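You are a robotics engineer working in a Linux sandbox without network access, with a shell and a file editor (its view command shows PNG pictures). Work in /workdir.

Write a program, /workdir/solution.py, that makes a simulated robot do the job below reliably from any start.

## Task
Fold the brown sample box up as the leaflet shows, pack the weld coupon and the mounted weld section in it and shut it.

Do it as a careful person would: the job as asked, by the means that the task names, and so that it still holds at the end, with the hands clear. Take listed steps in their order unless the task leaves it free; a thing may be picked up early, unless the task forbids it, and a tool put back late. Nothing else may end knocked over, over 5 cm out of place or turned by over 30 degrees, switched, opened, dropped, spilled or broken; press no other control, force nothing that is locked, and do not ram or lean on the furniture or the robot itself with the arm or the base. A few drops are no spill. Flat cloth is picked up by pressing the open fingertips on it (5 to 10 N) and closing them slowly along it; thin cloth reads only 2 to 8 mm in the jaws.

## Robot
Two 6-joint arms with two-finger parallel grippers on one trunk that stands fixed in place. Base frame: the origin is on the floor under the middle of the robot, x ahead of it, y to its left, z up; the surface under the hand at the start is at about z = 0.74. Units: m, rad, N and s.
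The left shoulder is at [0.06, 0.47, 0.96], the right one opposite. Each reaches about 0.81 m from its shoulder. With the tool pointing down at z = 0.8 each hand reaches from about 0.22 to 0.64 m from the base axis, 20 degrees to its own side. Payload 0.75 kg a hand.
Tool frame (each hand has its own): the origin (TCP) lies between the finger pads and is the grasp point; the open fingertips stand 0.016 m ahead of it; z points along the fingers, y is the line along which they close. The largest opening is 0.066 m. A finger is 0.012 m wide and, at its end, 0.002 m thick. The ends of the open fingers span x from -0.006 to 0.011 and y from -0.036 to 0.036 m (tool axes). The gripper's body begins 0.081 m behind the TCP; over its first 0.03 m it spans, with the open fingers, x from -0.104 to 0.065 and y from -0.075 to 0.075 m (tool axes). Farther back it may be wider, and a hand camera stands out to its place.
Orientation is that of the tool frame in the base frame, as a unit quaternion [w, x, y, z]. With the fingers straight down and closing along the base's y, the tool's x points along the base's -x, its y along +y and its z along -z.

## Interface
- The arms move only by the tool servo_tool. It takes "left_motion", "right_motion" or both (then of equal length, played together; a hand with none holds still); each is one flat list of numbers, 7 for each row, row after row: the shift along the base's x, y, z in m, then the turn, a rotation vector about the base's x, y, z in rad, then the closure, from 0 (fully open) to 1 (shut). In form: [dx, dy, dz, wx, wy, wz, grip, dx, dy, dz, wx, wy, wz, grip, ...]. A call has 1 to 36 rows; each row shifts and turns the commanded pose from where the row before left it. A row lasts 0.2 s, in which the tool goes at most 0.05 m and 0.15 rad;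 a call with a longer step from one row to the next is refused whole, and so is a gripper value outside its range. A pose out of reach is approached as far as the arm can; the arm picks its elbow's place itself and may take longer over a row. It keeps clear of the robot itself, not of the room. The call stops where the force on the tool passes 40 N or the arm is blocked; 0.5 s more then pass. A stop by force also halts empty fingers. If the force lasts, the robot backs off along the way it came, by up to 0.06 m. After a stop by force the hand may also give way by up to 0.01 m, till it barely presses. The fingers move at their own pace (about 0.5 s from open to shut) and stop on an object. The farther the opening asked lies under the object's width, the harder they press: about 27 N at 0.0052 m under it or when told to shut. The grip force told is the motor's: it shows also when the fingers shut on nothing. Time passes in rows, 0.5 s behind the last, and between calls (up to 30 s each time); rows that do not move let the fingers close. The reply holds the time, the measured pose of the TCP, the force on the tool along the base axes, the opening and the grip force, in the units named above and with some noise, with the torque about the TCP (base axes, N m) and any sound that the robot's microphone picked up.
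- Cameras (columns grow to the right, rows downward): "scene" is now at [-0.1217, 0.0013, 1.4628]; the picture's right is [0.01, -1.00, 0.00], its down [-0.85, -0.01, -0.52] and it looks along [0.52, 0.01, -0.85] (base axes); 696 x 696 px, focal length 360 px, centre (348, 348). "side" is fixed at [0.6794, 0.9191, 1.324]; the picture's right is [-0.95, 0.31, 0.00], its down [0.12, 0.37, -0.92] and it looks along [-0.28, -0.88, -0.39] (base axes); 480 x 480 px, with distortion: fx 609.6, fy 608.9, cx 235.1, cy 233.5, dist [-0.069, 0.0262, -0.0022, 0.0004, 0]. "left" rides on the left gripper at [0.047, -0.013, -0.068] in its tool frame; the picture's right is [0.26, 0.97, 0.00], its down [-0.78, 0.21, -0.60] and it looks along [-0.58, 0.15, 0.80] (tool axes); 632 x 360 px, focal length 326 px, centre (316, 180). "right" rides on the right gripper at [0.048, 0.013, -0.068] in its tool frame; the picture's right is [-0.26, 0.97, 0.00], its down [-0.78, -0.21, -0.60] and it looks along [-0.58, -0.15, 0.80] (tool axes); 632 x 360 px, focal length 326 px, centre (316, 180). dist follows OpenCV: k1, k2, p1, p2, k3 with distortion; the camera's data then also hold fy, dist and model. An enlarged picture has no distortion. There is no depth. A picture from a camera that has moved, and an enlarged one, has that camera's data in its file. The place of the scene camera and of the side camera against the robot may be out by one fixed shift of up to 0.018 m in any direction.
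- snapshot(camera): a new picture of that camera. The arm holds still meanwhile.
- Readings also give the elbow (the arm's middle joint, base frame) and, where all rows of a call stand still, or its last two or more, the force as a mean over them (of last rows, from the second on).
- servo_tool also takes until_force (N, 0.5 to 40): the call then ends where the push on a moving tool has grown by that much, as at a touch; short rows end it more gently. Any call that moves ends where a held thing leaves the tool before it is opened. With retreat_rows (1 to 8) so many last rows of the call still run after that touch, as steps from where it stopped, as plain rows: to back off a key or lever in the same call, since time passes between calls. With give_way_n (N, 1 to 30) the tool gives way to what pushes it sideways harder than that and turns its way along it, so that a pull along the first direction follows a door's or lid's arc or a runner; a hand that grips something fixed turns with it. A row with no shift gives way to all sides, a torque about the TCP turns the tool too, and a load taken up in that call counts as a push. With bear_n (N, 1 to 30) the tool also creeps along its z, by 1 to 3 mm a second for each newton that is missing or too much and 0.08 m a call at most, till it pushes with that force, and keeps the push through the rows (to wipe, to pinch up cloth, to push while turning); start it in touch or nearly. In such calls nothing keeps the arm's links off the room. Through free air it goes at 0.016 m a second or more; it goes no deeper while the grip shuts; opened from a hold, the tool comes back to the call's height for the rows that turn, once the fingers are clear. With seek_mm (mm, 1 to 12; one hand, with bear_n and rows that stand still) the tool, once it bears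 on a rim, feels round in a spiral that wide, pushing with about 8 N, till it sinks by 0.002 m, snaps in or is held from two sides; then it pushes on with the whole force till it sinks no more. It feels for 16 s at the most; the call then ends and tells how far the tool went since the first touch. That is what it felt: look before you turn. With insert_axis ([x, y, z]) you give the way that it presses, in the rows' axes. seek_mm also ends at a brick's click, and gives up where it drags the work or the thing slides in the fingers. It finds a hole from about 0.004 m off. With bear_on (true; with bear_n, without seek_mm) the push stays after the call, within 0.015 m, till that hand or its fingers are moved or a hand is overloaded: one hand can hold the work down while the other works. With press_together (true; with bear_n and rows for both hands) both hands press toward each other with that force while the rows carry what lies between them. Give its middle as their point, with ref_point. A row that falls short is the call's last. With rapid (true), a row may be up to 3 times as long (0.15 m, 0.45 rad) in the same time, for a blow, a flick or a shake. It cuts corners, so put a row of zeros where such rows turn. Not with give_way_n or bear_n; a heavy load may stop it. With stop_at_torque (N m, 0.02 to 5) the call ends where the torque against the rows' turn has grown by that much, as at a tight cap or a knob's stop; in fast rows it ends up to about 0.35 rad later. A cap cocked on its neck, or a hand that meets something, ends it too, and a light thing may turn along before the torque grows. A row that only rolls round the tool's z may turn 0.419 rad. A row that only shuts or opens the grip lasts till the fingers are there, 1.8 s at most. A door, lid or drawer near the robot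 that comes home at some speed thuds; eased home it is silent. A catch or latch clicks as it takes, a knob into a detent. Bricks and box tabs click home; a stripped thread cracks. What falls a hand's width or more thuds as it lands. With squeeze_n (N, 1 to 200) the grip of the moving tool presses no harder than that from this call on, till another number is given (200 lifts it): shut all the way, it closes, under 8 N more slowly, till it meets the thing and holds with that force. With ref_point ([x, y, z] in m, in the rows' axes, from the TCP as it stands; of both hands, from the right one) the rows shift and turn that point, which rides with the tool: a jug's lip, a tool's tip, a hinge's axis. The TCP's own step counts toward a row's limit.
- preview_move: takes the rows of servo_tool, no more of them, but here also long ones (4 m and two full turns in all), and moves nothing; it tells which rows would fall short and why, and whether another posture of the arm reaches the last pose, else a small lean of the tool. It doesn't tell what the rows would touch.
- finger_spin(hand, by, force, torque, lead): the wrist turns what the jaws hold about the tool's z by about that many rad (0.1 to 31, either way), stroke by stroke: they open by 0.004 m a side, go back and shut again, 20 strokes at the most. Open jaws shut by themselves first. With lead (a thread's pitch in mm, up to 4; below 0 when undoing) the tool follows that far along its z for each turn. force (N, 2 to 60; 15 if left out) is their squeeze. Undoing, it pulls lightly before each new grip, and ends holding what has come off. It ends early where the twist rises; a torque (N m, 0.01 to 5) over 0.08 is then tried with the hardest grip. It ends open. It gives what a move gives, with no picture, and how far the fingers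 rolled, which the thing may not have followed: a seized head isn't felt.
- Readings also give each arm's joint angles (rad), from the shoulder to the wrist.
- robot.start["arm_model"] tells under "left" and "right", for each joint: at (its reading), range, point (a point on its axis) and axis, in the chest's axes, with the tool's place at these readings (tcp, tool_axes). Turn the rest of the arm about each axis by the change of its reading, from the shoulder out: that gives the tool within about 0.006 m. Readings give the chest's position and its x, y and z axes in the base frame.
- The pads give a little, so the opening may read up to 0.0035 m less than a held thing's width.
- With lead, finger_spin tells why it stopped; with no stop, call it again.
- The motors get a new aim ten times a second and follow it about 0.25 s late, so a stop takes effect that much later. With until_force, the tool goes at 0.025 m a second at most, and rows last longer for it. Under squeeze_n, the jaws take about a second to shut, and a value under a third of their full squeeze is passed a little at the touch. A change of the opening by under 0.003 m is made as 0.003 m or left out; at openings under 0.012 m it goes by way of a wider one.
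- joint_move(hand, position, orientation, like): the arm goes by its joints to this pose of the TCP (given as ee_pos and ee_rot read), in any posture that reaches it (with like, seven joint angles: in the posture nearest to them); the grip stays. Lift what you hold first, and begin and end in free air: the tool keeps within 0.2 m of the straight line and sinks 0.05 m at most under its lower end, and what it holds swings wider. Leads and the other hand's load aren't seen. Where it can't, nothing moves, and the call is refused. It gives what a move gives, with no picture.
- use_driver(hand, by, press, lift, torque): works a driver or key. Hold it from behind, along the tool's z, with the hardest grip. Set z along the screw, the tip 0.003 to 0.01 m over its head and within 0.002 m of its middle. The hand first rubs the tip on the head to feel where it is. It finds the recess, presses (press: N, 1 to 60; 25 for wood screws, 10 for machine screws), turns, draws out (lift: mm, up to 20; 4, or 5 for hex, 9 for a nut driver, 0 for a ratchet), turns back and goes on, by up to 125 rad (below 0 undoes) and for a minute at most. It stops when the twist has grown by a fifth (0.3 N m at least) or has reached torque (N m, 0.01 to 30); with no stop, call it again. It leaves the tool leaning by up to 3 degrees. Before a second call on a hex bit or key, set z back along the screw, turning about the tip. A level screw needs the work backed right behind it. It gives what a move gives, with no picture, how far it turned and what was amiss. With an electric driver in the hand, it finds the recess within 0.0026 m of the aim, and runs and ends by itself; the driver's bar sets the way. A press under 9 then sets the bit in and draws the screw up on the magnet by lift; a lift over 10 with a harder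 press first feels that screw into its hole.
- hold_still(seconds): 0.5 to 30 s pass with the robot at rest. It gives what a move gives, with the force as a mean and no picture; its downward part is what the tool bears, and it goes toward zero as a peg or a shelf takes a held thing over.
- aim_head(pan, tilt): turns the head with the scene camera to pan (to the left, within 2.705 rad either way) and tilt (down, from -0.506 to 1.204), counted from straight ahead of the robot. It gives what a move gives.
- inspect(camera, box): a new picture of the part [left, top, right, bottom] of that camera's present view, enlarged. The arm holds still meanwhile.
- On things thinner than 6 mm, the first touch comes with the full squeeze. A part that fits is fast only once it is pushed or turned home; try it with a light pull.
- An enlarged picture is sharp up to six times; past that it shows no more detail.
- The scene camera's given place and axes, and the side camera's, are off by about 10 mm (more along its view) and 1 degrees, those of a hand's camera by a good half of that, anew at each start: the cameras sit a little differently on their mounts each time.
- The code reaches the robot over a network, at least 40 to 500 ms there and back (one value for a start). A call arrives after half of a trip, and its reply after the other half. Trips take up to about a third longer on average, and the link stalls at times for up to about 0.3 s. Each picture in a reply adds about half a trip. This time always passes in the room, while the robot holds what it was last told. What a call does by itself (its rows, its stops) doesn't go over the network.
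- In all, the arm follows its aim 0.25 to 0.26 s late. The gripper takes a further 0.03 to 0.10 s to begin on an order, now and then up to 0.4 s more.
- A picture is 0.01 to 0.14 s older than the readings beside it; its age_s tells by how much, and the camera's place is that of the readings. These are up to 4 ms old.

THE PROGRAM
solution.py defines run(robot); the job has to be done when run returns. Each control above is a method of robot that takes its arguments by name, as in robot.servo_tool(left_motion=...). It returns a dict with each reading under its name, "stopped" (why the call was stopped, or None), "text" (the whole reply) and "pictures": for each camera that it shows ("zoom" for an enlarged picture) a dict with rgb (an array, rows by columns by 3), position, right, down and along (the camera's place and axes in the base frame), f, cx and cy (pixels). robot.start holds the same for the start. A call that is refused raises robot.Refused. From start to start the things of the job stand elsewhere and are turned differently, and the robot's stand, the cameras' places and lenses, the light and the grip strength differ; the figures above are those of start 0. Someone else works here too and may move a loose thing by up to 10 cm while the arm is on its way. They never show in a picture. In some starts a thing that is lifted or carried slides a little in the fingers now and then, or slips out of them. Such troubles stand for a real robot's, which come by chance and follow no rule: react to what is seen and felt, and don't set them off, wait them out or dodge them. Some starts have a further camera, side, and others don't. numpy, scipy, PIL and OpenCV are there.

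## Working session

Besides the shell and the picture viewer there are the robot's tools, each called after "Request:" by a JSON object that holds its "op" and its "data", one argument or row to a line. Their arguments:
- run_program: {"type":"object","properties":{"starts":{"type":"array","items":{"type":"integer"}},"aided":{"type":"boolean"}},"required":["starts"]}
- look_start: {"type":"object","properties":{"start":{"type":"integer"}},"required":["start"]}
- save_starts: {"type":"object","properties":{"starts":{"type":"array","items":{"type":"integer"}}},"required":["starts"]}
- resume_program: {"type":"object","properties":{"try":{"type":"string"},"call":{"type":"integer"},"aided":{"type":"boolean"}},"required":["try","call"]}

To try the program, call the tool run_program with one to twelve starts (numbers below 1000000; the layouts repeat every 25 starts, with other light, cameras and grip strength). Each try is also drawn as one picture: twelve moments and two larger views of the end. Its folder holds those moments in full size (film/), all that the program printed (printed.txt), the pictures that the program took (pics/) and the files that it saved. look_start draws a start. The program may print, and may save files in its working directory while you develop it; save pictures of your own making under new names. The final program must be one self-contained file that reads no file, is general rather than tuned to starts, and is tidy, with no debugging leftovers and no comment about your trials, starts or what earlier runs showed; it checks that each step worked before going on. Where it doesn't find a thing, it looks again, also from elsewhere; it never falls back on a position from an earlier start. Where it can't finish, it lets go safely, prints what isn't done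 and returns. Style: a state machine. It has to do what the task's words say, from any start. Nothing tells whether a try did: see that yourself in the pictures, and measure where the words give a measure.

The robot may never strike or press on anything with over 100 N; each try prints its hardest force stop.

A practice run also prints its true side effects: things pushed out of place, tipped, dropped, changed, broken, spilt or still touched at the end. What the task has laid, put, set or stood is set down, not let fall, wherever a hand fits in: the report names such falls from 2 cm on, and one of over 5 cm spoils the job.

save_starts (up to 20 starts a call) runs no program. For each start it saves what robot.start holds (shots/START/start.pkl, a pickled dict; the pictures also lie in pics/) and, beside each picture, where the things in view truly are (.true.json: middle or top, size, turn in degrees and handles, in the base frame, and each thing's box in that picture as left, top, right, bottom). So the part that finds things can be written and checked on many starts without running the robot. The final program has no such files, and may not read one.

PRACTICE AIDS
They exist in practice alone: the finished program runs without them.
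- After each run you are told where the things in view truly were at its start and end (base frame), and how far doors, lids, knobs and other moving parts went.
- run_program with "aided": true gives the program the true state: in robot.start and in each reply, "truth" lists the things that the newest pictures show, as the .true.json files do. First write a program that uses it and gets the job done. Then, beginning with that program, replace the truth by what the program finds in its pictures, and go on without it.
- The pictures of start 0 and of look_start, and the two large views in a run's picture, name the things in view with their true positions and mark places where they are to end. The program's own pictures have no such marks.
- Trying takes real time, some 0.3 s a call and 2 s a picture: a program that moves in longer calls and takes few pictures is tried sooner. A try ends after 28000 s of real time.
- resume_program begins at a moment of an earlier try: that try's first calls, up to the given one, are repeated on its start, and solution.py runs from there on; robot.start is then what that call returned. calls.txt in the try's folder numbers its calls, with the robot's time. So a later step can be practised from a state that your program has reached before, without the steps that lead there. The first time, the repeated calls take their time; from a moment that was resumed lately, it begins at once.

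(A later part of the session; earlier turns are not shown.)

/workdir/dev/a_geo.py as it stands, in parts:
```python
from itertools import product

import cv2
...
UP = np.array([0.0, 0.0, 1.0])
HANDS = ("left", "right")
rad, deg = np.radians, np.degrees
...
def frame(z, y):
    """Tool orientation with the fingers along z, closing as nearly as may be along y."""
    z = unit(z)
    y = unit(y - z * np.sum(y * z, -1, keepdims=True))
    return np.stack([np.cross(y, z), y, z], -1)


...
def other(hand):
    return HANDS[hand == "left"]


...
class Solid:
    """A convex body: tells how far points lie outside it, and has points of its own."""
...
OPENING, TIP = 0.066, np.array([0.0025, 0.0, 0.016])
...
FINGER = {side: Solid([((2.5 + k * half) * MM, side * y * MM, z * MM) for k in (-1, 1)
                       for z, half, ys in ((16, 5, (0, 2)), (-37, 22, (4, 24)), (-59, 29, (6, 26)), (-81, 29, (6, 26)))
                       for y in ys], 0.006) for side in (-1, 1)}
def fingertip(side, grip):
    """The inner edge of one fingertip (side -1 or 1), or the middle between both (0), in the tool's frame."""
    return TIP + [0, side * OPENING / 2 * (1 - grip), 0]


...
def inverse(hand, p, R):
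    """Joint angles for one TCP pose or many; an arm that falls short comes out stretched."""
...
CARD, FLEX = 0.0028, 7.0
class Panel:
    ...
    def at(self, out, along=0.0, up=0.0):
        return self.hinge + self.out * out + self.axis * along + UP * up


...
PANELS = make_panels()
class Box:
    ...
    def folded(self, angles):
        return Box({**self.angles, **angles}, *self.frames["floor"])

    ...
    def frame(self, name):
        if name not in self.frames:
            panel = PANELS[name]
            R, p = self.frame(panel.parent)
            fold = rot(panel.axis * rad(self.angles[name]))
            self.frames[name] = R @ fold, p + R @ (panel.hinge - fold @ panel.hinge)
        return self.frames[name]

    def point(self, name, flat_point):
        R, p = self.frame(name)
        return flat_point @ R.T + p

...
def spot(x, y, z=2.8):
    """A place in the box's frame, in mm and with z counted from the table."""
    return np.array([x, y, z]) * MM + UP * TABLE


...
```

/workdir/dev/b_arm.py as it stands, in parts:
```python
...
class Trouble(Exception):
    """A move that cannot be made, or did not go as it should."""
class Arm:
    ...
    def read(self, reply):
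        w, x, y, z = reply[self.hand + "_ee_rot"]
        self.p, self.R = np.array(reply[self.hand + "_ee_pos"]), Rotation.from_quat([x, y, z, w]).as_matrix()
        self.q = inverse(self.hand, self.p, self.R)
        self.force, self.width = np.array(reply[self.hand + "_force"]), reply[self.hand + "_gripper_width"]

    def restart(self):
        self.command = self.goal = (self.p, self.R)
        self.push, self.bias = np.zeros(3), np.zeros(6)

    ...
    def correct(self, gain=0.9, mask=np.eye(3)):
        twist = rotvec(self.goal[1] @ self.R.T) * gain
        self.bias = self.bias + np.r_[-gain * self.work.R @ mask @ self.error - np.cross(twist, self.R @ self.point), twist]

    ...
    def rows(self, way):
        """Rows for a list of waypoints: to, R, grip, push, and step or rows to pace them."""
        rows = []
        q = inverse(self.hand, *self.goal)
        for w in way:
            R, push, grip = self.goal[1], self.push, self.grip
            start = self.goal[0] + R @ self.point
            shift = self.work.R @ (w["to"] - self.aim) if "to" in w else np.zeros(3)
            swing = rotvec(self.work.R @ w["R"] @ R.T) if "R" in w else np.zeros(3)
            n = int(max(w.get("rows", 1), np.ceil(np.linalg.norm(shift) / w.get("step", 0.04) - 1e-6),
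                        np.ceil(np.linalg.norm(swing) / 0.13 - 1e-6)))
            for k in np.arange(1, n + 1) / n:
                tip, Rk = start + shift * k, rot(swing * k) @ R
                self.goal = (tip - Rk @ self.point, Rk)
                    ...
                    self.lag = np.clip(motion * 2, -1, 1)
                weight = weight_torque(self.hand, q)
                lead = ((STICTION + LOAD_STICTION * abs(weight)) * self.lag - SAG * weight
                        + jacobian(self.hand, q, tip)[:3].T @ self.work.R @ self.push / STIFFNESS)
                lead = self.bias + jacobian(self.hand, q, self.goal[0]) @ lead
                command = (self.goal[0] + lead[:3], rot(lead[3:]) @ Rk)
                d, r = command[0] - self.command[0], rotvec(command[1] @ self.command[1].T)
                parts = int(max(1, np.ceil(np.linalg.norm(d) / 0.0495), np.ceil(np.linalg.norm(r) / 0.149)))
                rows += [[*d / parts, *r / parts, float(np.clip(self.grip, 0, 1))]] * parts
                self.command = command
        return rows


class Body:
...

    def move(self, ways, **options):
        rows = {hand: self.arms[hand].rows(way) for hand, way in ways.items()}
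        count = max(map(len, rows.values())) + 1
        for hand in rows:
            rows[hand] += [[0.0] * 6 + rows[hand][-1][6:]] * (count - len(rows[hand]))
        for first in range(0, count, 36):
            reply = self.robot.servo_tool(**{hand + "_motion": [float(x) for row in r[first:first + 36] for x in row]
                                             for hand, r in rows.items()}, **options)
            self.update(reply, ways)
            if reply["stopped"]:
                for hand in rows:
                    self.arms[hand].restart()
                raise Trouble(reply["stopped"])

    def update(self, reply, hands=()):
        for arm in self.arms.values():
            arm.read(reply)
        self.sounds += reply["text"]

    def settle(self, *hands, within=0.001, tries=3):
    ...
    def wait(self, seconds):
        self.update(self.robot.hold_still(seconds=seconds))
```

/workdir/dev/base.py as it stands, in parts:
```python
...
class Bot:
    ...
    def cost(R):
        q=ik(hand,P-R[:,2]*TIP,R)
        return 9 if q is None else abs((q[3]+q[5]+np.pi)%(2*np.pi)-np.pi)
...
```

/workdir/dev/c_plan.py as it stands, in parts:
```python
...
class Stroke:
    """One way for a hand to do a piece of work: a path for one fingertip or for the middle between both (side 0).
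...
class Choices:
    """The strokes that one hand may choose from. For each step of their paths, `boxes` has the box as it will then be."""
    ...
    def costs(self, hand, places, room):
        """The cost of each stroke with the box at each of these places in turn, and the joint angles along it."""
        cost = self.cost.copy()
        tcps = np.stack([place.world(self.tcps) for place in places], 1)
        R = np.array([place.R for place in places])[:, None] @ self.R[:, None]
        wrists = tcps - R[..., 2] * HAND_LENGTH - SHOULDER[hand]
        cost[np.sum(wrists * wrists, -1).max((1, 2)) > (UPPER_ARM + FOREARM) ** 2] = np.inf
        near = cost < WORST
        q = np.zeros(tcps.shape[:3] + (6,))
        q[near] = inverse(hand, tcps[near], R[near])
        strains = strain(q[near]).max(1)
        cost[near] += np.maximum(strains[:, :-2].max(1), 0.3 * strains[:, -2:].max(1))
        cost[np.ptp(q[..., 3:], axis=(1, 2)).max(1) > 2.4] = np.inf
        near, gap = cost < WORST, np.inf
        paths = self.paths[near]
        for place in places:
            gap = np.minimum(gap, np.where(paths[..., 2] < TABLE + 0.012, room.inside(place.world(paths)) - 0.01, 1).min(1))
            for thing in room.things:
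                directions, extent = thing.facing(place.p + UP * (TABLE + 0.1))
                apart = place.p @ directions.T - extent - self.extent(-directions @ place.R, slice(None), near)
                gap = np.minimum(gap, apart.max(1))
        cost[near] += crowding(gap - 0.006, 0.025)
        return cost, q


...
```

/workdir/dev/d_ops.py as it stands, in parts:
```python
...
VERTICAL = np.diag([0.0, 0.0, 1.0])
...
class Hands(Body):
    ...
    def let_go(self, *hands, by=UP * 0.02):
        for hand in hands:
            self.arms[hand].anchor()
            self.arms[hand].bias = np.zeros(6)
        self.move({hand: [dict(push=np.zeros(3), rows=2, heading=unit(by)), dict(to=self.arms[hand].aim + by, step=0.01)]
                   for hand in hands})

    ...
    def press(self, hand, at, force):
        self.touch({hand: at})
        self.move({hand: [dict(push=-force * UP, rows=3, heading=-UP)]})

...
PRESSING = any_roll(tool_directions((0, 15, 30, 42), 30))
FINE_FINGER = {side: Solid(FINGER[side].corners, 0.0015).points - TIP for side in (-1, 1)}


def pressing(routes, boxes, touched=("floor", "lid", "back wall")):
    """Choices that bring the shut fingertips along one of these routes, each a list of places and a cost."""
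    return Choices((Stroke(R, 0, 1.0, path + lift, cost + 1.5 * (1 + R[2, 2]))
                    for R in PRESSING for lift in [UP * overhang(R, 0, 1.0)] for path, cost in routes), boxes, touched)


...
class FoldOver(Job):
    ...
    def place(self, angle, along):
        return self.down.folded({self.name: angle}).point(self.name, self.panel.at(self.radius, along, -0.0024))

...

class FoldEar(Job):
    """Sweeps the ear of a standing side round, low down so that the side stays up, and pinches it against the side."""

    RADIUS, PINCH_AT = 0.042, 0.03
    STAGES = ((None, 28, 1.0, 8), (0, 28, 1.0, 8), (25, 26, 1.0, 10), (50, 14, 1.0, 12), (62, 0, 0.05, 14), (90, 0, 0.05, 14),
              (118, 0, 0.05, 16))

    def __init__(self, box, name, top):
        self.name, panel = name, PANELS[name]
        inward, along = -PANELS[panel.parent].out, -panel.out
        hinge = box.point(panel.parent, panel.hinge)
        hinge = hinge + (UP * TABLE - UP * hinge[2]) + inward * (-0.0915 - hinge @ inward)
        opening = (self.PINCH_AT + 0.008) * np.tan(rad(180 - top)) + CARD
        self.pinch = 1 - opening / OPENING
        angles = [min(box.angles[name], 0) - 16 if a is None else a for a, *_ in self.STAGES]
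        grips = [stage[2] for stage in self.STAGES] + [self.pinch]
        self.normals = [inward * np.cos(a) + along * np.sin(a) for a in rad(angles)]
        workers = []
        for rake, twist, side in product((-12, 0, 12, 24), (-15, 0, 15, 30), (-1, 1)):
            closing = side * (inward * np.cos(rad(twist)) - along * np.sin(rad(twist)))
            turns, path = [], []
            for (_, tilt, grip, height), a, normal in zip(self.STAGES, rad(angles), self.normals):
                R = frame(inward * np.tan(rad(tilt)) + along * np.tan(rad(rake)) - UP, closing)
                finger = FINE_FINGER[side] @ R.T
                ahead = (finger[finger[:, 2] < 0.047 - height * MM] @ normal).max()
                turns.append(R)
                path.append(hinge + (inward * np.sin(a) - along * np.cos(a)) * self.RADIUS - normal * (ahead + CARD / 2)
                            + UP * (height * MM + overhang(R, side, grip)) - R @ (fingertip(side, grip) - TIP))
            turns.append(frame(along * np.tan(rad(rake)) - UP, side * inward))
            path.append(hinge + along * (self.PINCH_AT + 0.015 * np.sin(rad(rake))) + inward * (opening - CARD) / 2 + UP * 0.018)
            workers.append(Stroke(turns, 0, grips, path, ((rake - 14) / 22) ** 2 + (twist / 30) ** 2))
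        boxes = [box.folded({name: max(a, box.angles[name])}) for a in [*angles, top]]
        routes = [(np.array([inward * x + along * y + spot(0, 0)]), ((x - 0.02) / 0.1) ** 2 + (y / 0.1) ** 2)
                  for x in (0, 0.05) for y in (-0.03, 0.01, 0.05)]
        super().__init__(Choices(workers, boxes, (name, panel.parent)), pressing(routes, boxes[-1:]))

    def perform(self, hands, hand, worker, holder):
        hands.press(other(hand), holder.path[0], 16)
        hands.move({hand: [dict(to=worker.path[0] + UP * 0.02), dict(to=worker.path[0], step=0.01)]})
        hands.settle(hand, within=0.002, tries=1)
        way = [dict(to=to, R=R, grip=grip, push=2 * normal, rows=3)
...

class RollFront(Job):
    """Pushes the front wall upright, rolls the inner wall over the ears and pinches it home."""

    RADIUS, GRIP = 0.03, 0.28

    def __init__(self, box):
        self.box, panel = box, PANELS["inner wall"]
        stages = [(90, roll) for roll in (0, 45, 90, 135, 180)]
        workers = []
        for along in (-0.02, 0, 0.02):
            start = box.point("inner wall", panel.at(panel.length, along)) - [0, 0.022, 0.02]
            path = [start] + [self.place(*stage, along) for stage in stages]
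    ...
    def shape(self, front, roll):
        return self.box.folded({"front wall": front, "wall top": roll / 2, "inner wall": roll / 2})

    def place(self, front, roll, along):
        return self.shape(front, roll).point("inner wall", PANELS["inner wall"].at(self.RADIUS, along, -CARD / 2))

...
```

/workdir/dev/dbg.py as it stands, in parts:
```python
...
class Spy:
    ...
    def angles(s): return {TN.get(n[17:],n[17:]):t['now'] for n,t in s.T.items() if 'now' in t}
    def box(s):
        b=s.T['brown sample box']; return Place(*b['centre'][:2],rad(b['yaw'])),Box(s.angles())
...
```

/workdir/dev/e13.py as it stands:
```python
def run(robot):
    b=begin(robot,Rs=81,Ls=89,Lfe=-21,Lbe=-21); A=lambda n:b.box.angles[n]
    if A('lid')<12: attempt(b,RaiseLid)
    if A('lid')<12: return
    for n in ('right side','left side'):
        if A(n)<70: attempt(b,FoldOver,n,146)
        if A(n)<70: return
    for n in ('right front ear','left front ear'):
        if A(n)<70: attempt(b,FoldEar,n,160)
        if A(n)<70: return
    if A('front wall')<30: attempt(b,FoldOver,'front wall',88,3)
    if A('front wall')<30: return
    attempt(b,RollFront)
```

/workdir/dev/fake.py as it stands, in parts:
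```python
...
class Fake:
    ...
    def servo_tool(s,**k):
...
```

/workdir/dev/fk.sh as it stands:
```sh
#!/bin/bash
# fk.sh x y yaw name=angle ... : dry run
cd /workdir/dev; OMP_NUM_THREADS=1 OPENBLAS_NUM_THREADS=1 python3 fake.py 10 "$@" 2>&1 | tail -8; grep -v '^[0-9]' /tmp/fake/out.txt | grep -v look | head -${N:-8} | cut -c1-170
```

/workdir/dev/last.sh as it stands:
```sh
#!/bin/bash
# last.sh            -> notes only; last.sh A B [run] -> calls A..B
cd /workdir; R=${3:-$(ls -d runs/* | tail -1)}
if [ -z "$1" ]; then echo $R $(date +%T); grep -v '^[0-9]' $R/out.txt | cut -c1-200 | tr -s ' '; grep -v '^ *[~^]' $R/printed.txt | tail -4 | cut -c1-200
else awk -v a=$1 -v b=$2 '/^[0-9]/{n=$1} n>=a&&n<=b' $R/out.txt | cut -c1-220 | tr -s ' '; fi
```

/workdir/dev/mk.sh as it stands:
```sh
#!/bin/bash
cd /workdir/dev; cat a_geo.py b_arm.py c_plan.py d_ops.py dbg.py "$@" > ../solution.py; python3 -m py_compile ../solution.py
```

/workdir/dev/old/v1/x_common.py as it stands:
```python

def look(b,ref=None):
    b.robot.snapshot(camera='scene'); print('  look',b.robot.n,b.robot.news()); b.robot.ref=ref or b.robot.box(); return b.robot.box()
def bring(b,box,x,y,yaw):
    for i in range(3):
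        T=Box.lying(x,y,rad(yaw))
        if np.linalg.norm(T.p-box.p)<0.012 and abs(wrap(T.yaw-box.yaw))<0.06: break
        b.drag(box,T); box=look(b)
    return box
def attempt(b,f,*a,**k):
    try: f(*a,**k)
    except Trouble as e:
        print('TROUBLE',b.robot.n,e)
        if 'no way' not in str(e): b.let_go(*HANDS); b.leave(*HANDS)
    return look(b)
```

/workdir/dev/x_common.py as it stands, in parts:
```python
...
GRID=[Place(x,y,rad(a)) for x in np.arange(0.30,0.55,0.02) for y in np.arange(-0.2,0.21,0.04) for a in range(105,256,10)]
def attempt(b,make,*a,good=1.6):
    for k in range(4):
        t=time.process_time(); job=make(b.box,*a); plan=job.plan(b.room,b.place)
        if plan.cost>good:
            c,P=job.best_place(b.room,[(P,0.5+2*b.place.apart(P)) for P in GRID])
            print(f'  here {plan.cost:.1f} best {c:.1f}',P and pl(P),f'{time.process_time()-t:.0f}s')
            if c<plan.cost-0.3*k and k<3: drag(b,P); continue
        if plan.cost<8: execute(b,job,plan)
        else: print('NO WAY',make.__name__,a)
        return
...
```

```bash
cd /workdir/dev; python3 - <<'E'
s=open('d_ops.py').read()
a=s.index('class FoldEar(Job):'); b=s.index('class RollFront(Job):')
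s=s[:a]+'''class FoldEar(Job):
    """Pinches the ear of a standing side and turns it round its crease, into the box."""

    GRIP = 0.5

    def __init__(self, box, name, top):
        self.name, panel = name, PANELS[name]
        inward, along = -PANELS[panel.parent].out, -panel.out
        self.angles = np.linspace(box.angles[name], top, 9)
        boxes = [box] + [box.folded({panel.parent: 88, name: a}) for a in self.angles]
        middle = panel.at(0.039) + inward * 0.0005
        path = [b.point(name, middle) for b in boxes]
        frames = np.array([b.frame(name)[0] for b in boxes])
        workers = [Stroke(frames @ frame(inward + panel.out * np.tan(rad(skew)), side * UP), 0, [self.GRIP] + [1.0] * len(self.angles),
                          path, (skew / 20) ** 2) for skew in (0, 10, -10, 20, -20) for side in (-1, 1)]
        routes = [(np.array([inward * x + along * y + spot(0, 0)]), (x / 0.12) ** 2 + (y / 0.15) ** 2)
                  for x in (0, 0.045) for y in (-0.02, 0.02, 0.06)]
        super().__init__(Choices(workers, boxes, (name, panel.parent)), pressing(routes, boxes[-1:]))

    def perform(self, hands, hand, worker, holder):
        hands.press(other(hand), holder.path[0], 14)
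        hands.move({hand: [dict(to=worker.path[0], step=0.03)]})
        hands.settle(hand, within=0.002, tries=1)
        hands.move({hand: [dict(grip=1.0, rows=3)]})
        way = [dict(to=to, R=R) for to, R in zip(worker.path[1:], worker.turns[1:])]
        hands.move({hand: way})
        hands.wait(4)
        back = [w for w, angle in zip(way, self.angles) if angle > 0.5 * self.angles[-1]]
        hands.move({hand: back[::-1] + [dict(grip=self.GRIP, rows=2)]})
        hands.let_go(*HANDS)


'''+s[b:]
s=s.replace('FINE_FINGER = {side: Solid(FINGER[side].corners, 0.0015).points - TIP for side in (-1, 1)}\n','')
open('d_ops.py','w').write(s)
E
export OMP_NUM_THREADS=1 OPENBLAS_NUM_THREADS=1; python3 scan.py Rfe Lfe Rbe Lbe | grep -v '^.... *\(320\|370\|420\|470\|520\)';  ./mk.sh x_common.py e13.py; N=2 ./fk.sh 0.418 -0.042 180 box_lid=22 left_side=89 right_side=82
```

```text
        105       120       135       150       165       180       195       210       225       240       255      
  10x2664 0s 1s
Lfe 345 ......... ......... ......... ......... ......... ........b .......bc .......bd ......... ......... .........
  10x2664 0s 2s
  10x2664 0s 1s
    if c<plan.cost-0.3*k and k<3: drag(b,P); continue
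                                  ~~~~^^^^^
  File "/workdir/solution.py", line 1100, in drag
    G=b.place.toward(goal,share); plan=job.plan(b.room,b.place,b.place.toward(G,0.5),G)
  File "/workdir/solution.py", line 286, in toward
    return Place(*(self.p + (goal.p - self.p) * share)[:2], self.yaw + wrap(goal.yaw - self.yaw) * share)
                             ^^^^^^
AttributeError: 'NoneType' object has no attribute 'p'
  here inf best 8.0 None 3s
```

```bash
cd /workdir/dev; python3 - <<'E'
s=open('c_plan.py').read()
s=s.replace("        cost[np.ptp(q[..., 3:], axis=(1, 2)).max(1) > 2.4] = np.inf\n","""        chain = q[:, :, np.r_[-2, np.arange(q.shape[2] - 2), -1]]
        for axis in (1, 2):
            cost[abs(np.diff(chain, axis=axis)).max((1, 2, 3), initial=0) > 1.3] = np.inf
""")
open('c_plan.py','w').write(s)
E
export OMP_NUM_THREADS=1 OPENBLAS_NUM_THREADS=1; python3 scan.py Rfe Lfe Rbe Lbe | grep -v '^.... *\(320\|370\|420\|470\|520\)';  ./mk.sh x_common.py e13.py; N=2 ./fk.sh 0.418 -0.042 180 box_lid=22 left_side=89 right_side=82
```

```text
        105       120       135       150       165       180       195       210       225       240       255      
Rfe 395 ......... ......... ......... ......... .baaaaaac ..bbbbbc. ..d...... ......... ......... ......... .........
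Rfe 445 ......... ......... ......... ..aaaaabd ..aaaaab. ..bbbbbd. ...ddd... ...bbd... ......... ......... .........
Rfe 495 ......... ......... ......... ......... ...aaabd. ...bbbd.. ...dd.... ......... ......... ......... .........
Lfe 345 ......... ......... ......... ......... ......... ....aaaaa ...aaaaab ..bbaaaac ......... ......... .........
Lfe 395 ......... ......... ......... ......... .....baab .....aaab ....aaaab ...aaaab. ..cbbaad. ......... .........
Lfe 445 ......... ......... ......... ......... .......ad ......aa. .....aab. ....abd.. ......... ......... .........
Rbe 345 ......... ......... ......... ......... ......... ......... ......... ..321112. ..221112. ..211113. .311111..
Rbe 395 ......... ......... ......... ......... ......3.. ....322.. ...3211.. ...2111.. ..31111.. ......... .........
Rbe 445 ......... ......... ......... .....3... ......... .....3... ....323.. ....22... ......... ......... .........
Lbe 345 ......... ......... ......... ......... ......... ..2212... ..333.... ..33..... ......... ......... ....dd...
Lbe 395 ......... ......... ......... ......... ..0001... ..001.... ..11..... ..3...... ......... ......... .........
Lbe 445 ......... ......... ......... ..100.... ..20..... ..3...... ......... ......... ......... ......... .........
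Lbe 495 ......... ......... ...21.... ...1..... ......... ......... ......... ......... ......... ......... .........
  here 1.9 best 1.5 (460,-40,165) 5s
  do 2 Carry  0.0 l dir180 tilt8 q[-64 47 70 8 60 22] |
```

```bash
cd /workdir/dev; sed -i 's/good=1.6/good=2.2/; s/if c<plan.cost-0.3\*k and k<3/if P and c<plan.cost-0.3*k and k<3/' x_common.py; cat >> e13.py <<'E'
    if A('inner wall')<80: return
    for n in ('right back ear','left back ear'):
        if A(n)<70: attempt(b,FoldEar,n,160)
        if A(n)<70: return
E
./mk.sh x_common.py e13.py
```

```text
(no output)
```

Request:
{"op": "resume_program", "data": {
  "try": "025_start10",
  "call": 203,
  "aided": true
}}

```text
start 10: the program ran to its end; ended at 681 s after 92 calls; force stops 0; side effects: none; picture: runs/028_start10/film.png
truly, at the start (base frame, m): brown sample box middle [0.433, -0.084, 0.741], turned 180.0 degrees; weld coupon middle [0.434, 0.28, 0.749], turned 43.0 degrees; brown sample box inside top [0.433, -0.085, 0.743], turned 180.0 degrees; mounted weld section middle [0.581, 0.296, 0.749], turned -99.0 degrees; brown sample box right side middle [0.317, -0.084, 0.741], turned to 0.0 degrees (shut 90.0, open 0.0); brown sample box right back ear middle [0.318, -0.189, 0.741], turned to 0.0 degrees (shut 90.0, open 0.0); brown sample box right front ear middle [0.318, 0.024, 0.741], turned to -0.0 degrees (shut 90.0, open 0.0); brown sample box back wall middle [0.433, -0.19, 0.741], turned to -0.0 degrees (shut 90.0, open 0.0); brown sample box front wall middle [0.433, 0.022, 0.741], turned to -0.0 degrees (shut 90.0, open 0.0); brown sample box wall top middle [0.433, 0.049, 0.741], turned to -0.0 degrees (shut 90.0, open 0.0); brown sample box inner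 wall middle [0.433, 0.076, 0.741], turned to 0.0 degrees (shut 90.0, open 0.0); brown sample box right lid wing middle [0.328, -0.293, 0.741], turned to 0.0 degrees (shut 90.0, open 0.0); brown sample box left side middle [0.549, -0.084, 0.741], turned to 0.0 degrees (shut 90.0, open 0.0); brown sample box lid middle [0.433, -0.29, 0.741], turned to 0.0 degrees (shut 90.0, open 0.0); brown sample box left back ear middle [0.549, -0.189, 0.741], turned to 0.0 degrees (shut 90.0, open 0.0); brown sample box left front ear middle [0.549, 0.024, 0.741], turned to -0.0 degrees (shut 90.0, open 0.0)
truly, at the end (base frame, m): brown sample box middle [0.365, -0.007, 0.742], turned -167.0 degrees; weld coupon middle [0.434, 0.28, 0.749], turned 43.0 degrees; brown sample box inside top [0.366, -0.009, 0.743], turned -167.0 degrees; mounted weld section middle [0.581, 0.296, 0.749], turned -99.0 degrees; brown sample box lid flap middle [0.428, -0.287, 0.813], turned to 0.9 degrees (shut 90.0, open 0.0); brown sample box right lid wing middle [0.307, -0.227, 0.774], turned to 0.1 degrees (shut 90.0, open 0.0); brown sample box lid middle [0.409, -0.202, 0.773], turned to 24.4 degrees (shut 90.0, open 0.0); brown sample box inner wall middle [0.344, 0.087, 0.805], turned to 19.5 degrees (shut 90.0, open 0.0); brown sample box right back ear middle [0.296, -0.13, 0.765], turned to -0.7 degrees (shut 90.0, open 0.0); brown sample box wall top middle [0.341, 0.101, 0.782], turned to 53.8 degrees (shut 90.0, open 0.0); brown sample box left lid wing middle [0.513, -0.181, 0.774], turned to 0.1 degrees (shut 90.0, open 0.0); brown sample box front wall middle [0.344, 0.087, 0.76], turned to 51.4 degrees (shut 90.0, open 0.0); brown sample box right front ear middle [0.284, 0.056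, 0.769], turned to 88.6 degrees (shut 90.0, open 0.0); brown sample box left front ear middle [0.409, 0.084, 0.766], turned to 88.9 degrees (shut 90.0, open 0.0)
truly, parts that move: brown sample box right side turns from 90 (shut) to 0 (open) degrees: 0 at the start, 0 to 90.8 on the way, 82.3 at the end; brown sample box right back ear turns from 90 (shut) to 0 (open) degrees: 0 at the start, -0.7 to 0 on the way, -0.7 at the end; brown sample box right front ear turns from 90 (shut) to 0 (open) degrees: -0 at the start, -1.4 to 151.8 on the way, 88.6 at the end; brown sample box back wall turns from 90 (shut) to 0 (open) degrees: -0 at the start, -2.4 to 0.9 on the way, -0.2 at the end; brown sample box front wall turns from 90 (shut) to 0 (open) degrees: -0 at the start, -0 to 91 on the way, 51.4 at the end; brown sample box wall top turns from 90 (shut) to 0 (open) degrees: -0 at the start, -0 to 98.3 on the way, 53.8 at the end; brown sample box inner wall turns from 90 (shut) to 0 (open) degrees: 0 at the start, 0 to 43.4 on the way, 19.5 at the end; brown sample box right lid wing turns from 90 (shut) to 0 (open) degrees: 0 at the start, 0 to 0.2 on the way, 0.1 at the end
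```

```bash
/workdir/dev/last.sh
```

```text
runs/028_start10 01:58:37
 look 2 fl=1.0 lid=22.5 Rs=81 Ls=89 Lfe=-21 Lbe=-21 box=(418,-42,-180.0,0)
 do 2 FoldEar right front ear 1.8 l dir180 tilt9 q[-60 35 94 11 47 -158] | r dir-60 tilt30 q[31 54 67 34 63 18] |
 look 18 Rfe=88.6 Rs=82.2 box=(419,-44,-179.0,0)
 here inf best 1.1 (360,0,195) 4s
 do 18 Carry 0.6 r dir-84 tilt15 q[36 56 54 15 64 119] |
 look 27 Ls=87.9 box=(360,3,-167.0,0)
 do 27 FoldEar left front ear 0.4 l dir0 tilt2 q[-41 44 77 -2 61 58] | r dir-120 tilt15 q[55 36 100 9 30 -87] |
 look 43 Lfe=88.8 box=(360,2,-167.0,0)
 do 43 FoldOver front wall 0.7 l dir90 tilt42 q[-35 25 135 -116 30 63] | r dir-90 tilt15 q[32 31 103 21 43 94] |
 look 73 lid=20.7 iw=1.3 fw=42.8 wt=1.3 box=(359,-4,-167.0,0)
 do 73 RollFront 0.4 l dir0 tilt0 q[-47 21 113 0 46 -60] | r dir-150 tilt15 q[49 36 100 -3 29 128] |
TROUBLE 87 stopped in row 5 (left hand): the held thing left the tool; the commanded pose is now the measured one
 look 92 lid=24.4 iw=19.5 Ls=89.5 fw=51.4 wt=53.8 box=(365,-7,-167.0,0)
```

```bash
cd /workdir/dev; ./last.sh 44 90 | cut -c1-175 | grep -v 'touch\|travel'
```

```text
45 perform r[1 204 22] e[1 0 4] F[0 1 3] lid=14.7 bw=-2.3 box=(360,2,-167.0,1) 
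46 settle r[1 204 17] e[1 1 -1] F[1 0 3] box=(361,1,-167.0,4) 
48 settle l[1 -193 8] e[1 1 -1] F[3 -1 2] 
51 perform l[0 -168 5] e[0 0 0] F[3 -2 3] 
52 perform l[0 -168 2] e[0 0 0] F[4 -9 17] 
53 perform r[1 30 75] e[1 0 0] F[5 4 0] lid=19.0 box=(361,1,-167.0,2) 
55 settle r[0 30 11] e[0 0 -1] F[-1 -1 2] 
59 press r[-3 29 5] e[-3 -1 0] F[-2 -3 30] 
60 sweep l[0 -164 20] e[0 2 1] F[0 -2 -5] iw=5.0 fw=11.2 wt=5.9 
61 sweep l[0 -159 38] e[0 2 1] F[-1 0 -5] iw=6.0 fw=21.0 wt=7.1 
62 sweep l[0 -152 54] e[0 0 0] F[1 -2 -4] fw=31.2 
63 sweep l[0 -139 68] e[0 0 0] F[0 -1 -6] fw=42.7 
64 sweep l[0 -123 80] e[0 0 1] F[1 -2 -4] fw=56.1 
65 sweep l[0 -106 87] e[0 0 0] F[2 -6 2] fw=68.0 
66 sweep l[0 -87 89] e[0 0 -1] F[2 -6 2] fw=80.5 
67 sweep fw=81.7 
68 sweep l[1 -152 56] e[1 -2 0] F[0 0 2] iw=1.4 fw=43.7 wt=1.4 
69 let_go l[4 -173 57] e[2 -1 1] F[-2 2 -3] 
70 let_go r[-1 31 28] e[2 2 3] F[0 0 -4] lid=20.7 fw=42.8 box=(359,-4,-167.0,0) 
71 leave l[2 -174 121] e[1 -2 1] F[0 1 -4] | r[-2 30 124] e[1 1 4] F[0 0 -2] 
 look 73 lid=20.7 iw=1.3 fw=42.8 wt=1.3 box=(359,-4,-167.0,0)
 do 73 RollFront 0.4 l dir0 tilt0 q[-47 21 113 0 46 -60] | r dir-150 tilt15 q[49 36 100 -3 29 128] |
76 settle r[3 102 10] e[3 2 -2] F[2 1 2] 
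80 press r[-1 100 3] e[-1 0 -1] F[0 -2 30] 
81 perform l[1 -180 54] e[1 -2 1] F[-1 2 2] w48 
82 settle l[4 -181 51] e[4 -3 -2] F[2 -4 1] w48 
83 perform l[-2 -80 88] e[-2 3 2] F[1 -6 2] w48 iw=6.7 Rfe=90.7 Lfe=90.1 fw=90.5 wt=7.9 box=(362,-2,-167.0,1) 
84 perform l[-2 -61 76] e[-2 -2 -2] F[1 -8 4] w48 iw=12.5 Rfe=94.5 Lfe=101.2 wt=35.6 box=(362,-2,-167.0,0) 
85 perform l[-2 -50 53] e[-2 -4 -2] F[-1 -3 6] w48 Rfe=98.4 Rs=86.4 Lfe=97.6 wt=74.0 
86 perform l[-2 -44 41] e[-2 0 2] F[0 -9 10] w38 Rfe=95.1 Rs=90.6 Ls=89.8 Lfe=92.9 wt=94.0 
87 perform l[-2 -52 31] e[-2 -4 5] F[2 -4 1] w23 iw=43.4 Rfe=92.6 wt=98.3 box=(363,-3,-167.0,0) stopped in row 5 (left hand): the held thing left the tool; the commanded pose 
TROUBLE 87 stopped in row 5 (left hand): the held thing left the tool; the commanded pose is now the measured one
88 let_go l[-4 -45 61] e[-2 6 10] F[-1 2 -3] w23 | r[-23 89 59] e[-21 -13 35] F[-1 -1 -4] iw=36.2 Rfe=89.4 Rs=89.3 Lfe=89.5 fw=87.0 wt=90.3 box=(365,-6,-168.0,6) 
89 leave l[-5 -45 132] e[-3 6 12] F[-1 0 -3] w25 | r[-23 88 157] e[-22 -14 37] F[0 0 -4] lid=24.4 bw=-0.2 iw=19.5 Rs=82.3 fw=51.4 wt=53.8 box=(365,-7,-167.0,0) 
```

```bash
cd /workdir/dev; python3 - <<'E'
s=open('b_arm.py').read()
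s=s.replace('''        """Rows for a list of waypoints: to, R, grip, push, and step or rows to pace them."""
        rows = []
        q = inverse(self.hand, *self.goal)
        for w in way:
''','''        """Rows for a list of waypoints (to, R, grip, push, and step or rows to pace them), each with its waypoint's number."""
        rows = []
        q = inverse(self.hand, *self.goal)
        for number, w in enumerate(way):
''').replace("rows += [[*d / parts, *r / parts, float(np.clip(self.grip, 0, 1))]] * parts","rows += [[*d / parts, *r / parts, float(np.clip(self.grip, 0, 1)), number]] * parts")
a=s.index('    def move(self, ways, **options):'); b=s.index('    def update(')
s=s[:a]+'''    def move(self, ways, holding=False, retries=4, **options):
        """Plays the hands' waypoints together. Card that merely brushes both fingers and then leaves them does not end the move."""
        rows = {hand: self.arms[hand].rows(way) for hand, way in ways.items()}
        count = max(map(len, rows.values())) + 1
        for hand in rows:
            rows[hand] += [[0.0] * 6 + rows[hand][-1][6:]] * (count - len(rows[hand]))
        for first in range(0, count, 36):
            reply = self.robot.servo_tool(**{hand + "_motion": [float(x) for row in r[first:first + 36] for x in row[:7]]
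                                             for hand, r in rows.items()}, **options)
            self.update(reply, ways)
            if not reply["stopped"]:
                continue
            row = re.search(r"row (\\d+)", reply["stopped"])
            if holding or not retries or not row or "left the tool" not in reply["stopped"]:
                for arm in self.arms.values():
                    arm.restart()
                raise Trouble(reply["stopped"])
            rest = {hand: [{}] for hand in HANDS}
            for hand, arm in self.arms.items():
                arm.command = (arm.p, arm.R)
                if hand in ways:
                    last = dict(to=arm.aim, R=arm.work.R.T @ arm.goal[1], grip=arm.grip)
                    *_, arm.grip, number = rows[hand][min(first + int(row[1]), count) - 1]
                    arm.goal, rest[hand] = (arm.p, arm.R), ways[hand][number:] + [last]
            return self.move(rest, holding, retries - 1, **options)

'''+s[b:]
open('b_arm.py','w').write(s)
s=open('a_geo.py').read()
s=s.replace("from itertools import product\n","import re\nfrom itertools import product\n")
open('a_geo.py','w').write(s)
s=open('d_ops.py').read()
s=s.replace('''        return self.box.folded({"front wall": front, "wall top": roll / 2, "inner wall": roll / 2})''','''        top = np.interp(roll, (0, 24, 106, 160, 180), (0, 12, 94, 94, 90))
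        return self.box.folded({"front wall": front, "wall top": top, "inner wall": roll - top})''')
open('d_ops.py','w').write(s)
E
sed -i 's/b=begin(robot,.*); A=/b=begin(robot,Rs=82,Ls=88,Lfe=89,Rfe=89,Lbe=-21,fw=43); A=/' e13.py; ./mk.sh x_common.py e13.py; sed -n 276p ../runs/028_start10/calls.txt;  N=2 ./fk.sh 0.359 -0.004 193 box_lid=22 left_side=89 right_side=82 front_ear=89 front_wall=43
```

```text
276 643.9 s snapshot
  do 2 RollFront  0.4 l dir0 tilt0 q[-47 21 114 0 45 -60] | r dir-150 tilt15 q[49 36 100 -3 29 128] |
```

Request:
{"op": "resume_program", "data": {
  "try": "028_start10",
  "call": 276,
  "aided": true
}}

```text
start 10: the program ran to its end; ended at 694 s after 27 calls; force stops 1, the hardest at 42 N; side effects: none; picture: runs/029_start10/film.png
truly, at the start (base frame, m): brown sample box middle [0.433, -0.084, 0.741], turned 180.0 degrees; weld coupon middle [0.434, 0.28, 0.749], turned 43.0 degrees; brown sample box inside top [0.433, -0.085, 0.743], turned 180.0 degrees; mounted weld section middle [0.581, 0.296, 0.749], turned -99.0 degrees; brown sample box right side middle [0.317, -0.084, 0.741], turned to 0.0 degrees (shut 90.0, open 0.0); brown sample box right back ear middle [0.318, -0.189, 0.741], turned to 0.0 degrees (shut 90.0, open 0.0); brown sample box right front ear middle [0.318, 0.024, 0.741], turned to -0.0 degrees (shut 90.0, open 0.0); brown sample box back wall middle [0.433, -0.19, 0.741], turned to -0.0 degrees (shut 90.0, open 0.0); brown sample box front wall middle [0.433, 0.022, 0.741], turned to -0.0 degrees (shut 90.0, open 0.0); brown sample box wall top middle [0.433, 0.049, 0.741], turned to -0.0 degrees (shut 90.0, open 0.0); brown sample box inner wall middle [0.433,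 0.076, 0.741], turned to 0.0 degrees (shut 90.0, open 0.0); brown sample box right lid wing middle [0.328, -0.293, 0.741], turned to 0.0 degrees (shut 90.0, open 0.0); brown sample box left side middle [0.549, -0.084, 0.741], turned to 0.0 degrees (shut 90.0, open 0.0); brown sample box lid middle [0.433, -0.29, 0.741], turned to 0.0 degrees (shut 90.0, open 0.0); brown sample box left back ear middle [0.549, -0.189, 0.741], turned to 0.0 degrees (shut 90.0, open 0.0); brown sample box left front ear middle [0.549, 0.024, 0.741], turned to -0.0 degrees (shut 90.0, open 0.0)
truly, at the end (base frame, m): brown sample box middle [0.37, 0.013, 0.742], turned -168.0 degrees; weld coupon middle [0.434, 0.28, 0.749], turned 43.0 degrees; brown sample box inside top [0.37, 0.012, 0.743], turned -168.0 degrees; mounted weld section middle [0.581, 0.296, 0.749], turned -99.0 degrees; brown sample box lid flap middle [0.429, -0.266, 0.815], turned to 0.9 degrees (shut 90.0, open 0.0); brown sample box right lid wing middle [0.309, -0.206, 0.775], turned to 0.1 degrees (shut 90.0, open 0.0); brown sample box lid middle [0.411, -0.181, 0.774], turned to 25.2 degrees (shut 90.0, open 0.0); brown sample box wall top middle [0.346, 0.123, 0.783], turned to 36.8 degrees (shut 90.0, open 0.0); brown sample box inner wall middle [0.351, 0.102, 0.796], turned to 66.4 degrees (shut 90.0, open 0.0); brown sample box right back ear middle [0.299, -0.109, 0.765], turned to -0.7 degrees (shut 90.0, open 0.0); brown sample box front wall middle [0.349, 0.108, 0.76], turned to 51.3 degrees (shut 90.0, open 0.0); brown sample box right front ear middle [0.288, 0.078, 0.769], turned to 85.8 degrees (shut 90.0, open 0.0); brown sample box left front ear middle [0.415, 0.104, 0.766], turned to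 88.8 degrees (shut 90.0, open 0.0); brown sample box left lid wing middle [0.515, -0.162, 0.775], turned to 0.1 degrees (shut 90.0, open 0.0)
truly, parts that move: brown sample box right side turns from 90 (shut) to 0 (open) degrees: 0 at the start, 0 to 88.2 on the way, 85.5 at the end; brown sample box right back ear turns from 90 (shut) to 0 (open) degrees: 0 at the start, -0.7 to 0 on the way, -0.7 at the end; brown sample box right front ear turns from 90 (shut) to 0 (open) degrees: -0 at the start, -1.4 to 151.8 on the way, 85.8 at the end; brown sample box back wall turns from 90 (shut) to 0 (open) degrees: -0 at the start, -2.4 to 0.9 on the way, 0.2 at the end; brown sample box front wall turns from 90 (shut) to 0 (open) degrees: -0 at the start, -0 to 91.1 on the way, 51.3 at the end; brown sample box wall top turns from 90 (shut) to 0 (open) degrees: -0 at the start, -0 to 68.6 on the way, 36.8 at the end; brown sample box inner wall turns from 90 (shut) to 0 (open) degrees: 0 at the start, 0 to 114.2 on the way, 66.4 at the end; brown sample box right lid wing turns from 90 (shut) to 0 (open) degrees: 0 at the start, 0 to 0.2 on the way, 0.1 at the end
```

```bash
/workdir/dev/last.sh;  /workdir/dev/last.sh 10 24
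```

```text
runs/029_start10 02:03:00
 look 3 lid=20.7 iw=1.3 wt=1.3 fw=42.8 Rfe=88.5 Lfe=88.8 Rs=82 Ls=88 Lbe=-21 box=(359,-4,-167.0,0)
 do 3 RollFront 0.4 l dir0 tilt0 q[-47 21 113 0 46 -60] | r dir-150 tilt15 q[49 36 100 -3 29 128] |
TROUBLE 22 stopped in row 2 (right hand): the force on the tool passed its limit at 42 N (the readings are from after the stop); the commanded pose is now the measured one
 look 27 lid=25.2 iw=66.4 wt=36.8 fw=51.3 Rfe=85.8 Rs=85.5 box=(370,13,-168.0,0)
10 press r[-1 99 3] e[-1 -1 -1] F[-4 -2 27] 
11 perform l[0 -178 53] e[0 0 0] F[0 1 2] w48 
12 perform l[-1 -81 88] e[-1 2 1] F[2 -7 1] w48 iw=7.1 wt=8.3 fw=90.5 Rfe=90.8 Lfe=90.1 box=(363,-1,-167.0,1) 
13 perform l[-1 -61 73] e[-1 -3 -4] F[2 -10 2] w48 iw=12.4 wt=40.0 Rfe=95.4 Lfe=103.4 box=(363,-1,-167.0,0) 
14 perform l[-1 -50 51] e[-1 -5 -1] F[2 -7 9] w47 iw=32.4 wt=60.7 Rfe=98.4 Lfe=105.4 Rs=84.5 Ls=87.1 
15 perform l[-1 -44 37] e[-1 -1 2] F[3 -15 12] w40 iw=46.1 wt=68.6 Rfe=94.7 Lfe=93.4 Rs=86.7 
16 perform l[-4 -52 28] e[-4 -5 4] F[1 -1 4] w23 iw=85.2 wt=65.9 fw=89.0 Rfe=90.5 Lfe=90.5 box=(365,-3,-168.0,0) stopped in row 5 (left hand): the held thing left the tool; the commanded pose is now the measured one
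17 perform l[-5 -48 28] e[-5 -1 5] F[-1 -8 1] w25 | r[-3 104 3] e[-3 4 -1] F[6 5 32] iw=80.6 wt=63.9 fw=90.6 Rfe=92.9 Lfe=93.1 box=(366,-4,-168.0,0) 
18 perform l[-7 -55 28] e[-7 0 8] F[2 -3 1] w9 iw=111.9 wt=68.0 Rfe=89.7 Lfe=89.7 Rs=88.2 Ls=88.3 box=(368,-6,-168.0,0) stopped in row 5 (left hand): the held thing left the tool; the commanded pose is now the measured o
19 perform l[-8 -54 28] e[-8 0 8] F[3 -23 10] w9 | r[-4 107 3] e[-4 7 -1] F[5 6 36] iw=113.2 wt=66.6 
20 perform l[-8 -54 28] e[-8 0 8] F[2 -22 18] w8 iw=114.2 wt=65.6 
21 perform 
22 perform l[-6 -50 27] e[-6 4 8] F[1 -2 -1] w19 lid=21.6 iw=102.8 wt=55.9 fw=88.8 Rs=87.0 stopped in row 2 (right hand): the force on the tool passed its limit at 42 N (the readings are from after the stop); the command
TROUBLE 22 stopped in row 2 (right hand): the force on the tool passed its limit at 42 N (the readings are from after the stop); the commanded pose is now the measured one
23 let_go l[-8 -44 56] e[-3 6 9] F[0 0 -5] w27 | r[-8 104 31] e[-1 -2 5] F[0 -2 -4] iw=92.0 wt=50.0 fw=86.9 box=(371,-4,-168.0,8) 
24 leave l[-9 -44 130] e[-3 6 10] F[0 0 -2] w26 | r[-9 103 126] e[-2 -3 6] F[-1 1 -2] lid=24.9 iw=73.8 wt=39.6 fw=70.0 Rfe=86.8 Rs=85.5 box=(370,2,-167.0,24) 
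```

```bash
cd /workdir/dev; python3 - <<'E'
s=open('d_ops.py').read()
a=s.index('class RollFront(Job):')
t=s[a:]
t=t.replace("RADIUS, GRIP = 0.03, 0.28","GRIP = 0.28")
t=t.replace('''        return self.shape(front, roll).point("inner wall", PANELS["inner wall"].at(self.RADIUS, along, -CARD / 2))''','''        radius = np.interp(roll, (0, 30, 90, 106, 135), (0.024, 0.016, 0.014, 0.014, 0.028))
        return self.shape(front, roll).point("inner wall", PANELS["inner wall"].at(radius, along, -CARD / 2))''')
b=t.index('    def perform(')
t=t[:b]+'''    def perform(self, hands, hand, worker, holder):
        arm, helper = hands.arms[hand], other(hand)
        hands.press(helper, holder.path[0], 22)
        hands.move({hand: [dict(to=worker.path[0], step=0.025)]})
        hands.settle(hand, within=0.002, tries=1)

        def waypoint(front, roll):
            tip, grip = self.place(front, roll, worker.along), self.GRIP
            if roll > 106:
                grip = max(grip, 1 - (tip[1] + 0.0829 + np.interp(roll, (106, 130), (0.012, 0))) / OPENING)
            push = self.shape(front, roll).frame("inner wall")[0][:, 2] * np.interp(roll, (0, 30, 106, 135), (3, 12, 14, 8))
            if roll > 106:
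                push = push * UP
            return dict(to=tip + worker.R @ (arm.point - fingertip(worker.side, grip)), grip=grip, push=push, rows=2)

        for part in ([(70, 0), (80, 0), (90, 0)], [(90, 15), (90, 30), (90, 45)], [(90, 60), (90, 75), (90, 90)], [(90, 106)]):
            way = [waypoint(*stage) for stage in part]
            hands.move({hand: way, helper: [dict(push=-22 * UP - 0.4 * w["push"] * [0, 1, 0], rows=2) for w in way]})
            arm.correct(0.6, VERTICAL)
        hands.let_go(helper)
        for part in ((115, 125, 135), (150, 165, 180)):
            hands.move({hand: [waypoint(90, roll) for roll in part]})
        hands.move({hand: [dict(grip=1.0, push=np.zeros(3), rows=4)]})
        hands.wait(1)
        hands.move({hand: [dict(grip=0.6, rows=3)]})
        hands.let_go(hand)
'''
open('d_ops.py','w').write(s[:a]+t)
E
./mk.sh x_common.py e13.py;  N=2 ./fk.sh 0.359 -0.004 193 box_lid=22 left_side=89 right_side=82 front_ear=89 front_wall=43
```

```text
  do 2 RollFront  0.3 l dir0 tilt0 q[-48 21 114 0 45 119] | r dir-90 tilt30 q[43 42 92 45 38 -4] |
```

Request:
{"op": "resume_program", "data": {
  "try": "028_start10",
  "call": 276,
  "aided": true
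}}

```text
start 10: the program ran to its end; ended at 701 s after 27 calls; force stops 0; side effects: none; picture: runs/030_start10/film.png
truly, at the start (base frame, m): brown sample box middle [0.433, -0.084, 0.741], turned 180.0 degrees; weld coupon middle [0.434, 0.28, 0.749], turned 43.0 degrees; brown sample box inside top [0.433, -0.085, 0.743], turned 180.0 degrees; mounted weld section middle [0.581, 0.296, 0.749], turned -99.0 degrees; brown sample box right side middle [0.317, -0.084, 0.741], turned to 0.0 degrees (shut 90.0, open 0.0); brown sample box right back ear middle [0.318, -0.189, 0.741], turned to 0.0 degrees (shut 90.0, open 0.0); brown sample box right front ear middle [0.318, 0.024, 0.741], turned to -0.0 degrees (shut 90.0, open 0.0); brown sample box back wall middle [0.433, -0.19, 0.741], turned to -0.0 degrees (shut 90.0, open 0.0); brown sample box front wall middle [0.433, 0.022, 0.741], turned to -0.0 degrees (shut 90.0, open 0.0); brown sample box wall top middle [0.433, 0.049, 0.741], turned to -0.0 degrees (shut 90.0, open 0.0); brown sample box inner wall middle [0.433, 0.076, 0.741], turned to 0.0 degrees (shut 90.0, open 0.0); brown sample box right lid wing middle [0.328, -0.293, 0.741], turned to 0.0 degrees (shut 90.0, open 0.0); brown sample box left side middle [0.549, -0.084, 0.741], turned to 0.0 degrees (shut 90.0, open 0.0); brown sample box lid middle [0.433, -0.29, 0.741], turned to 0.0 degrees (shut 90.0, open 0.0); brown sample box left back ear middle [0.549, -0.189, 0.741], turned to 0.0 degrees (shut 90.0, open 0.0); brown sample box left front ear middle [0.549, 0.024, 0.741], turned to -0.0 degrees (shut 90.0, open 0.0)
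truly, at the end (base frame, m): brown sample box middle [0.37, -0.017, 0.742], turned -167.0 degrees; weld coupon middle [0.434, 0.28, 0.749], turned 43.0 degrees; brown sample box inside top [0.371, -0.019, 0.743], turned -167.0 degrees; mounted weld section middle [0.581, 0.296, 0.749], turned -99.0 degrees; brown sample box lid flap middle [0.435, -0.297, 0.813], turned to 0.9 degrees (shut 90.0, open 0.0); brown sample box right lid wing middle [0.313, -0.238, 0.774], turned to 0.1 degrees (shut 90.0, open 0.0); brown sample box lid middle [0.415, -0.212, 0.773], turned to 24.3 degrees (shut 90.0, open 0.0); brown sample box right back ear middle [0.301, -0.141, 0.765], turned to -0.7 degrees (shut 90.0, open 0.0); brown sample box wall top middle [0.345, 0.09, 0.783], turned to 56.2 degrees (shut 90.0, open 0.0); brown sample box inner wall middle [0.35, 0.07, 0.8], turned to 35.7 degrees (shut 90.0, open 0.0); brown sample box left lid wing middle [0.519, -0.191, 0.774], turned to 0.1 degrees (shut 90.0, open 0.0); brown sample box back wall middle [0.394, -0.12, 0.742], turned to -0.0 degrees (shut 90.0, open 0.0); brown sample box front wall middle [0.348, 0.077, 0.76], turned to 51.6 degrees (shut 90.0, open 0.0)
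truly, parts that move: brown sample box right side turns from 90 (shut) to 0 (open) degrees: 0 at the start, 0 to 90.3 on the way, 82.3 at the end; brown sample box right back ear turns from 90 (shut) to 0 (open) degrees: 0 at the start, -0.7 to 0 on the way, -0.7 at the end; brown sample box right front ear turns from 90 (shut) to 0 (open) degrees: -0 at the start, -0 to 95.7 on the way, 87.9 at the end; brown sample box back wall turns from 90 (shut) to 0 (open) degrees: -0 at the start, -0.1 to 0.4 on the way, -0 at the end; brown sample box front wall turns from 90 (shut) to 0 (open) degrees: -0 at the start, -0 to 90.8 on the way, 51.6 at the end; brown sample box wall top turns from 90 (shut) to 0 (open) degrees: -0 at the start, -0 to 97.4 on the way, 56.2 at the end; brown sample box inner wall turns from 90 (shut) to 0 (open) degrees: 0 at the start, 0 to 64.9 on the way, 35.7 at the end; brown sample box right lid wing turns from 90 (shut) to 0 (open) degrees: 0 at the start, 0 to 0.1 on the way, 0.1 at the end
```

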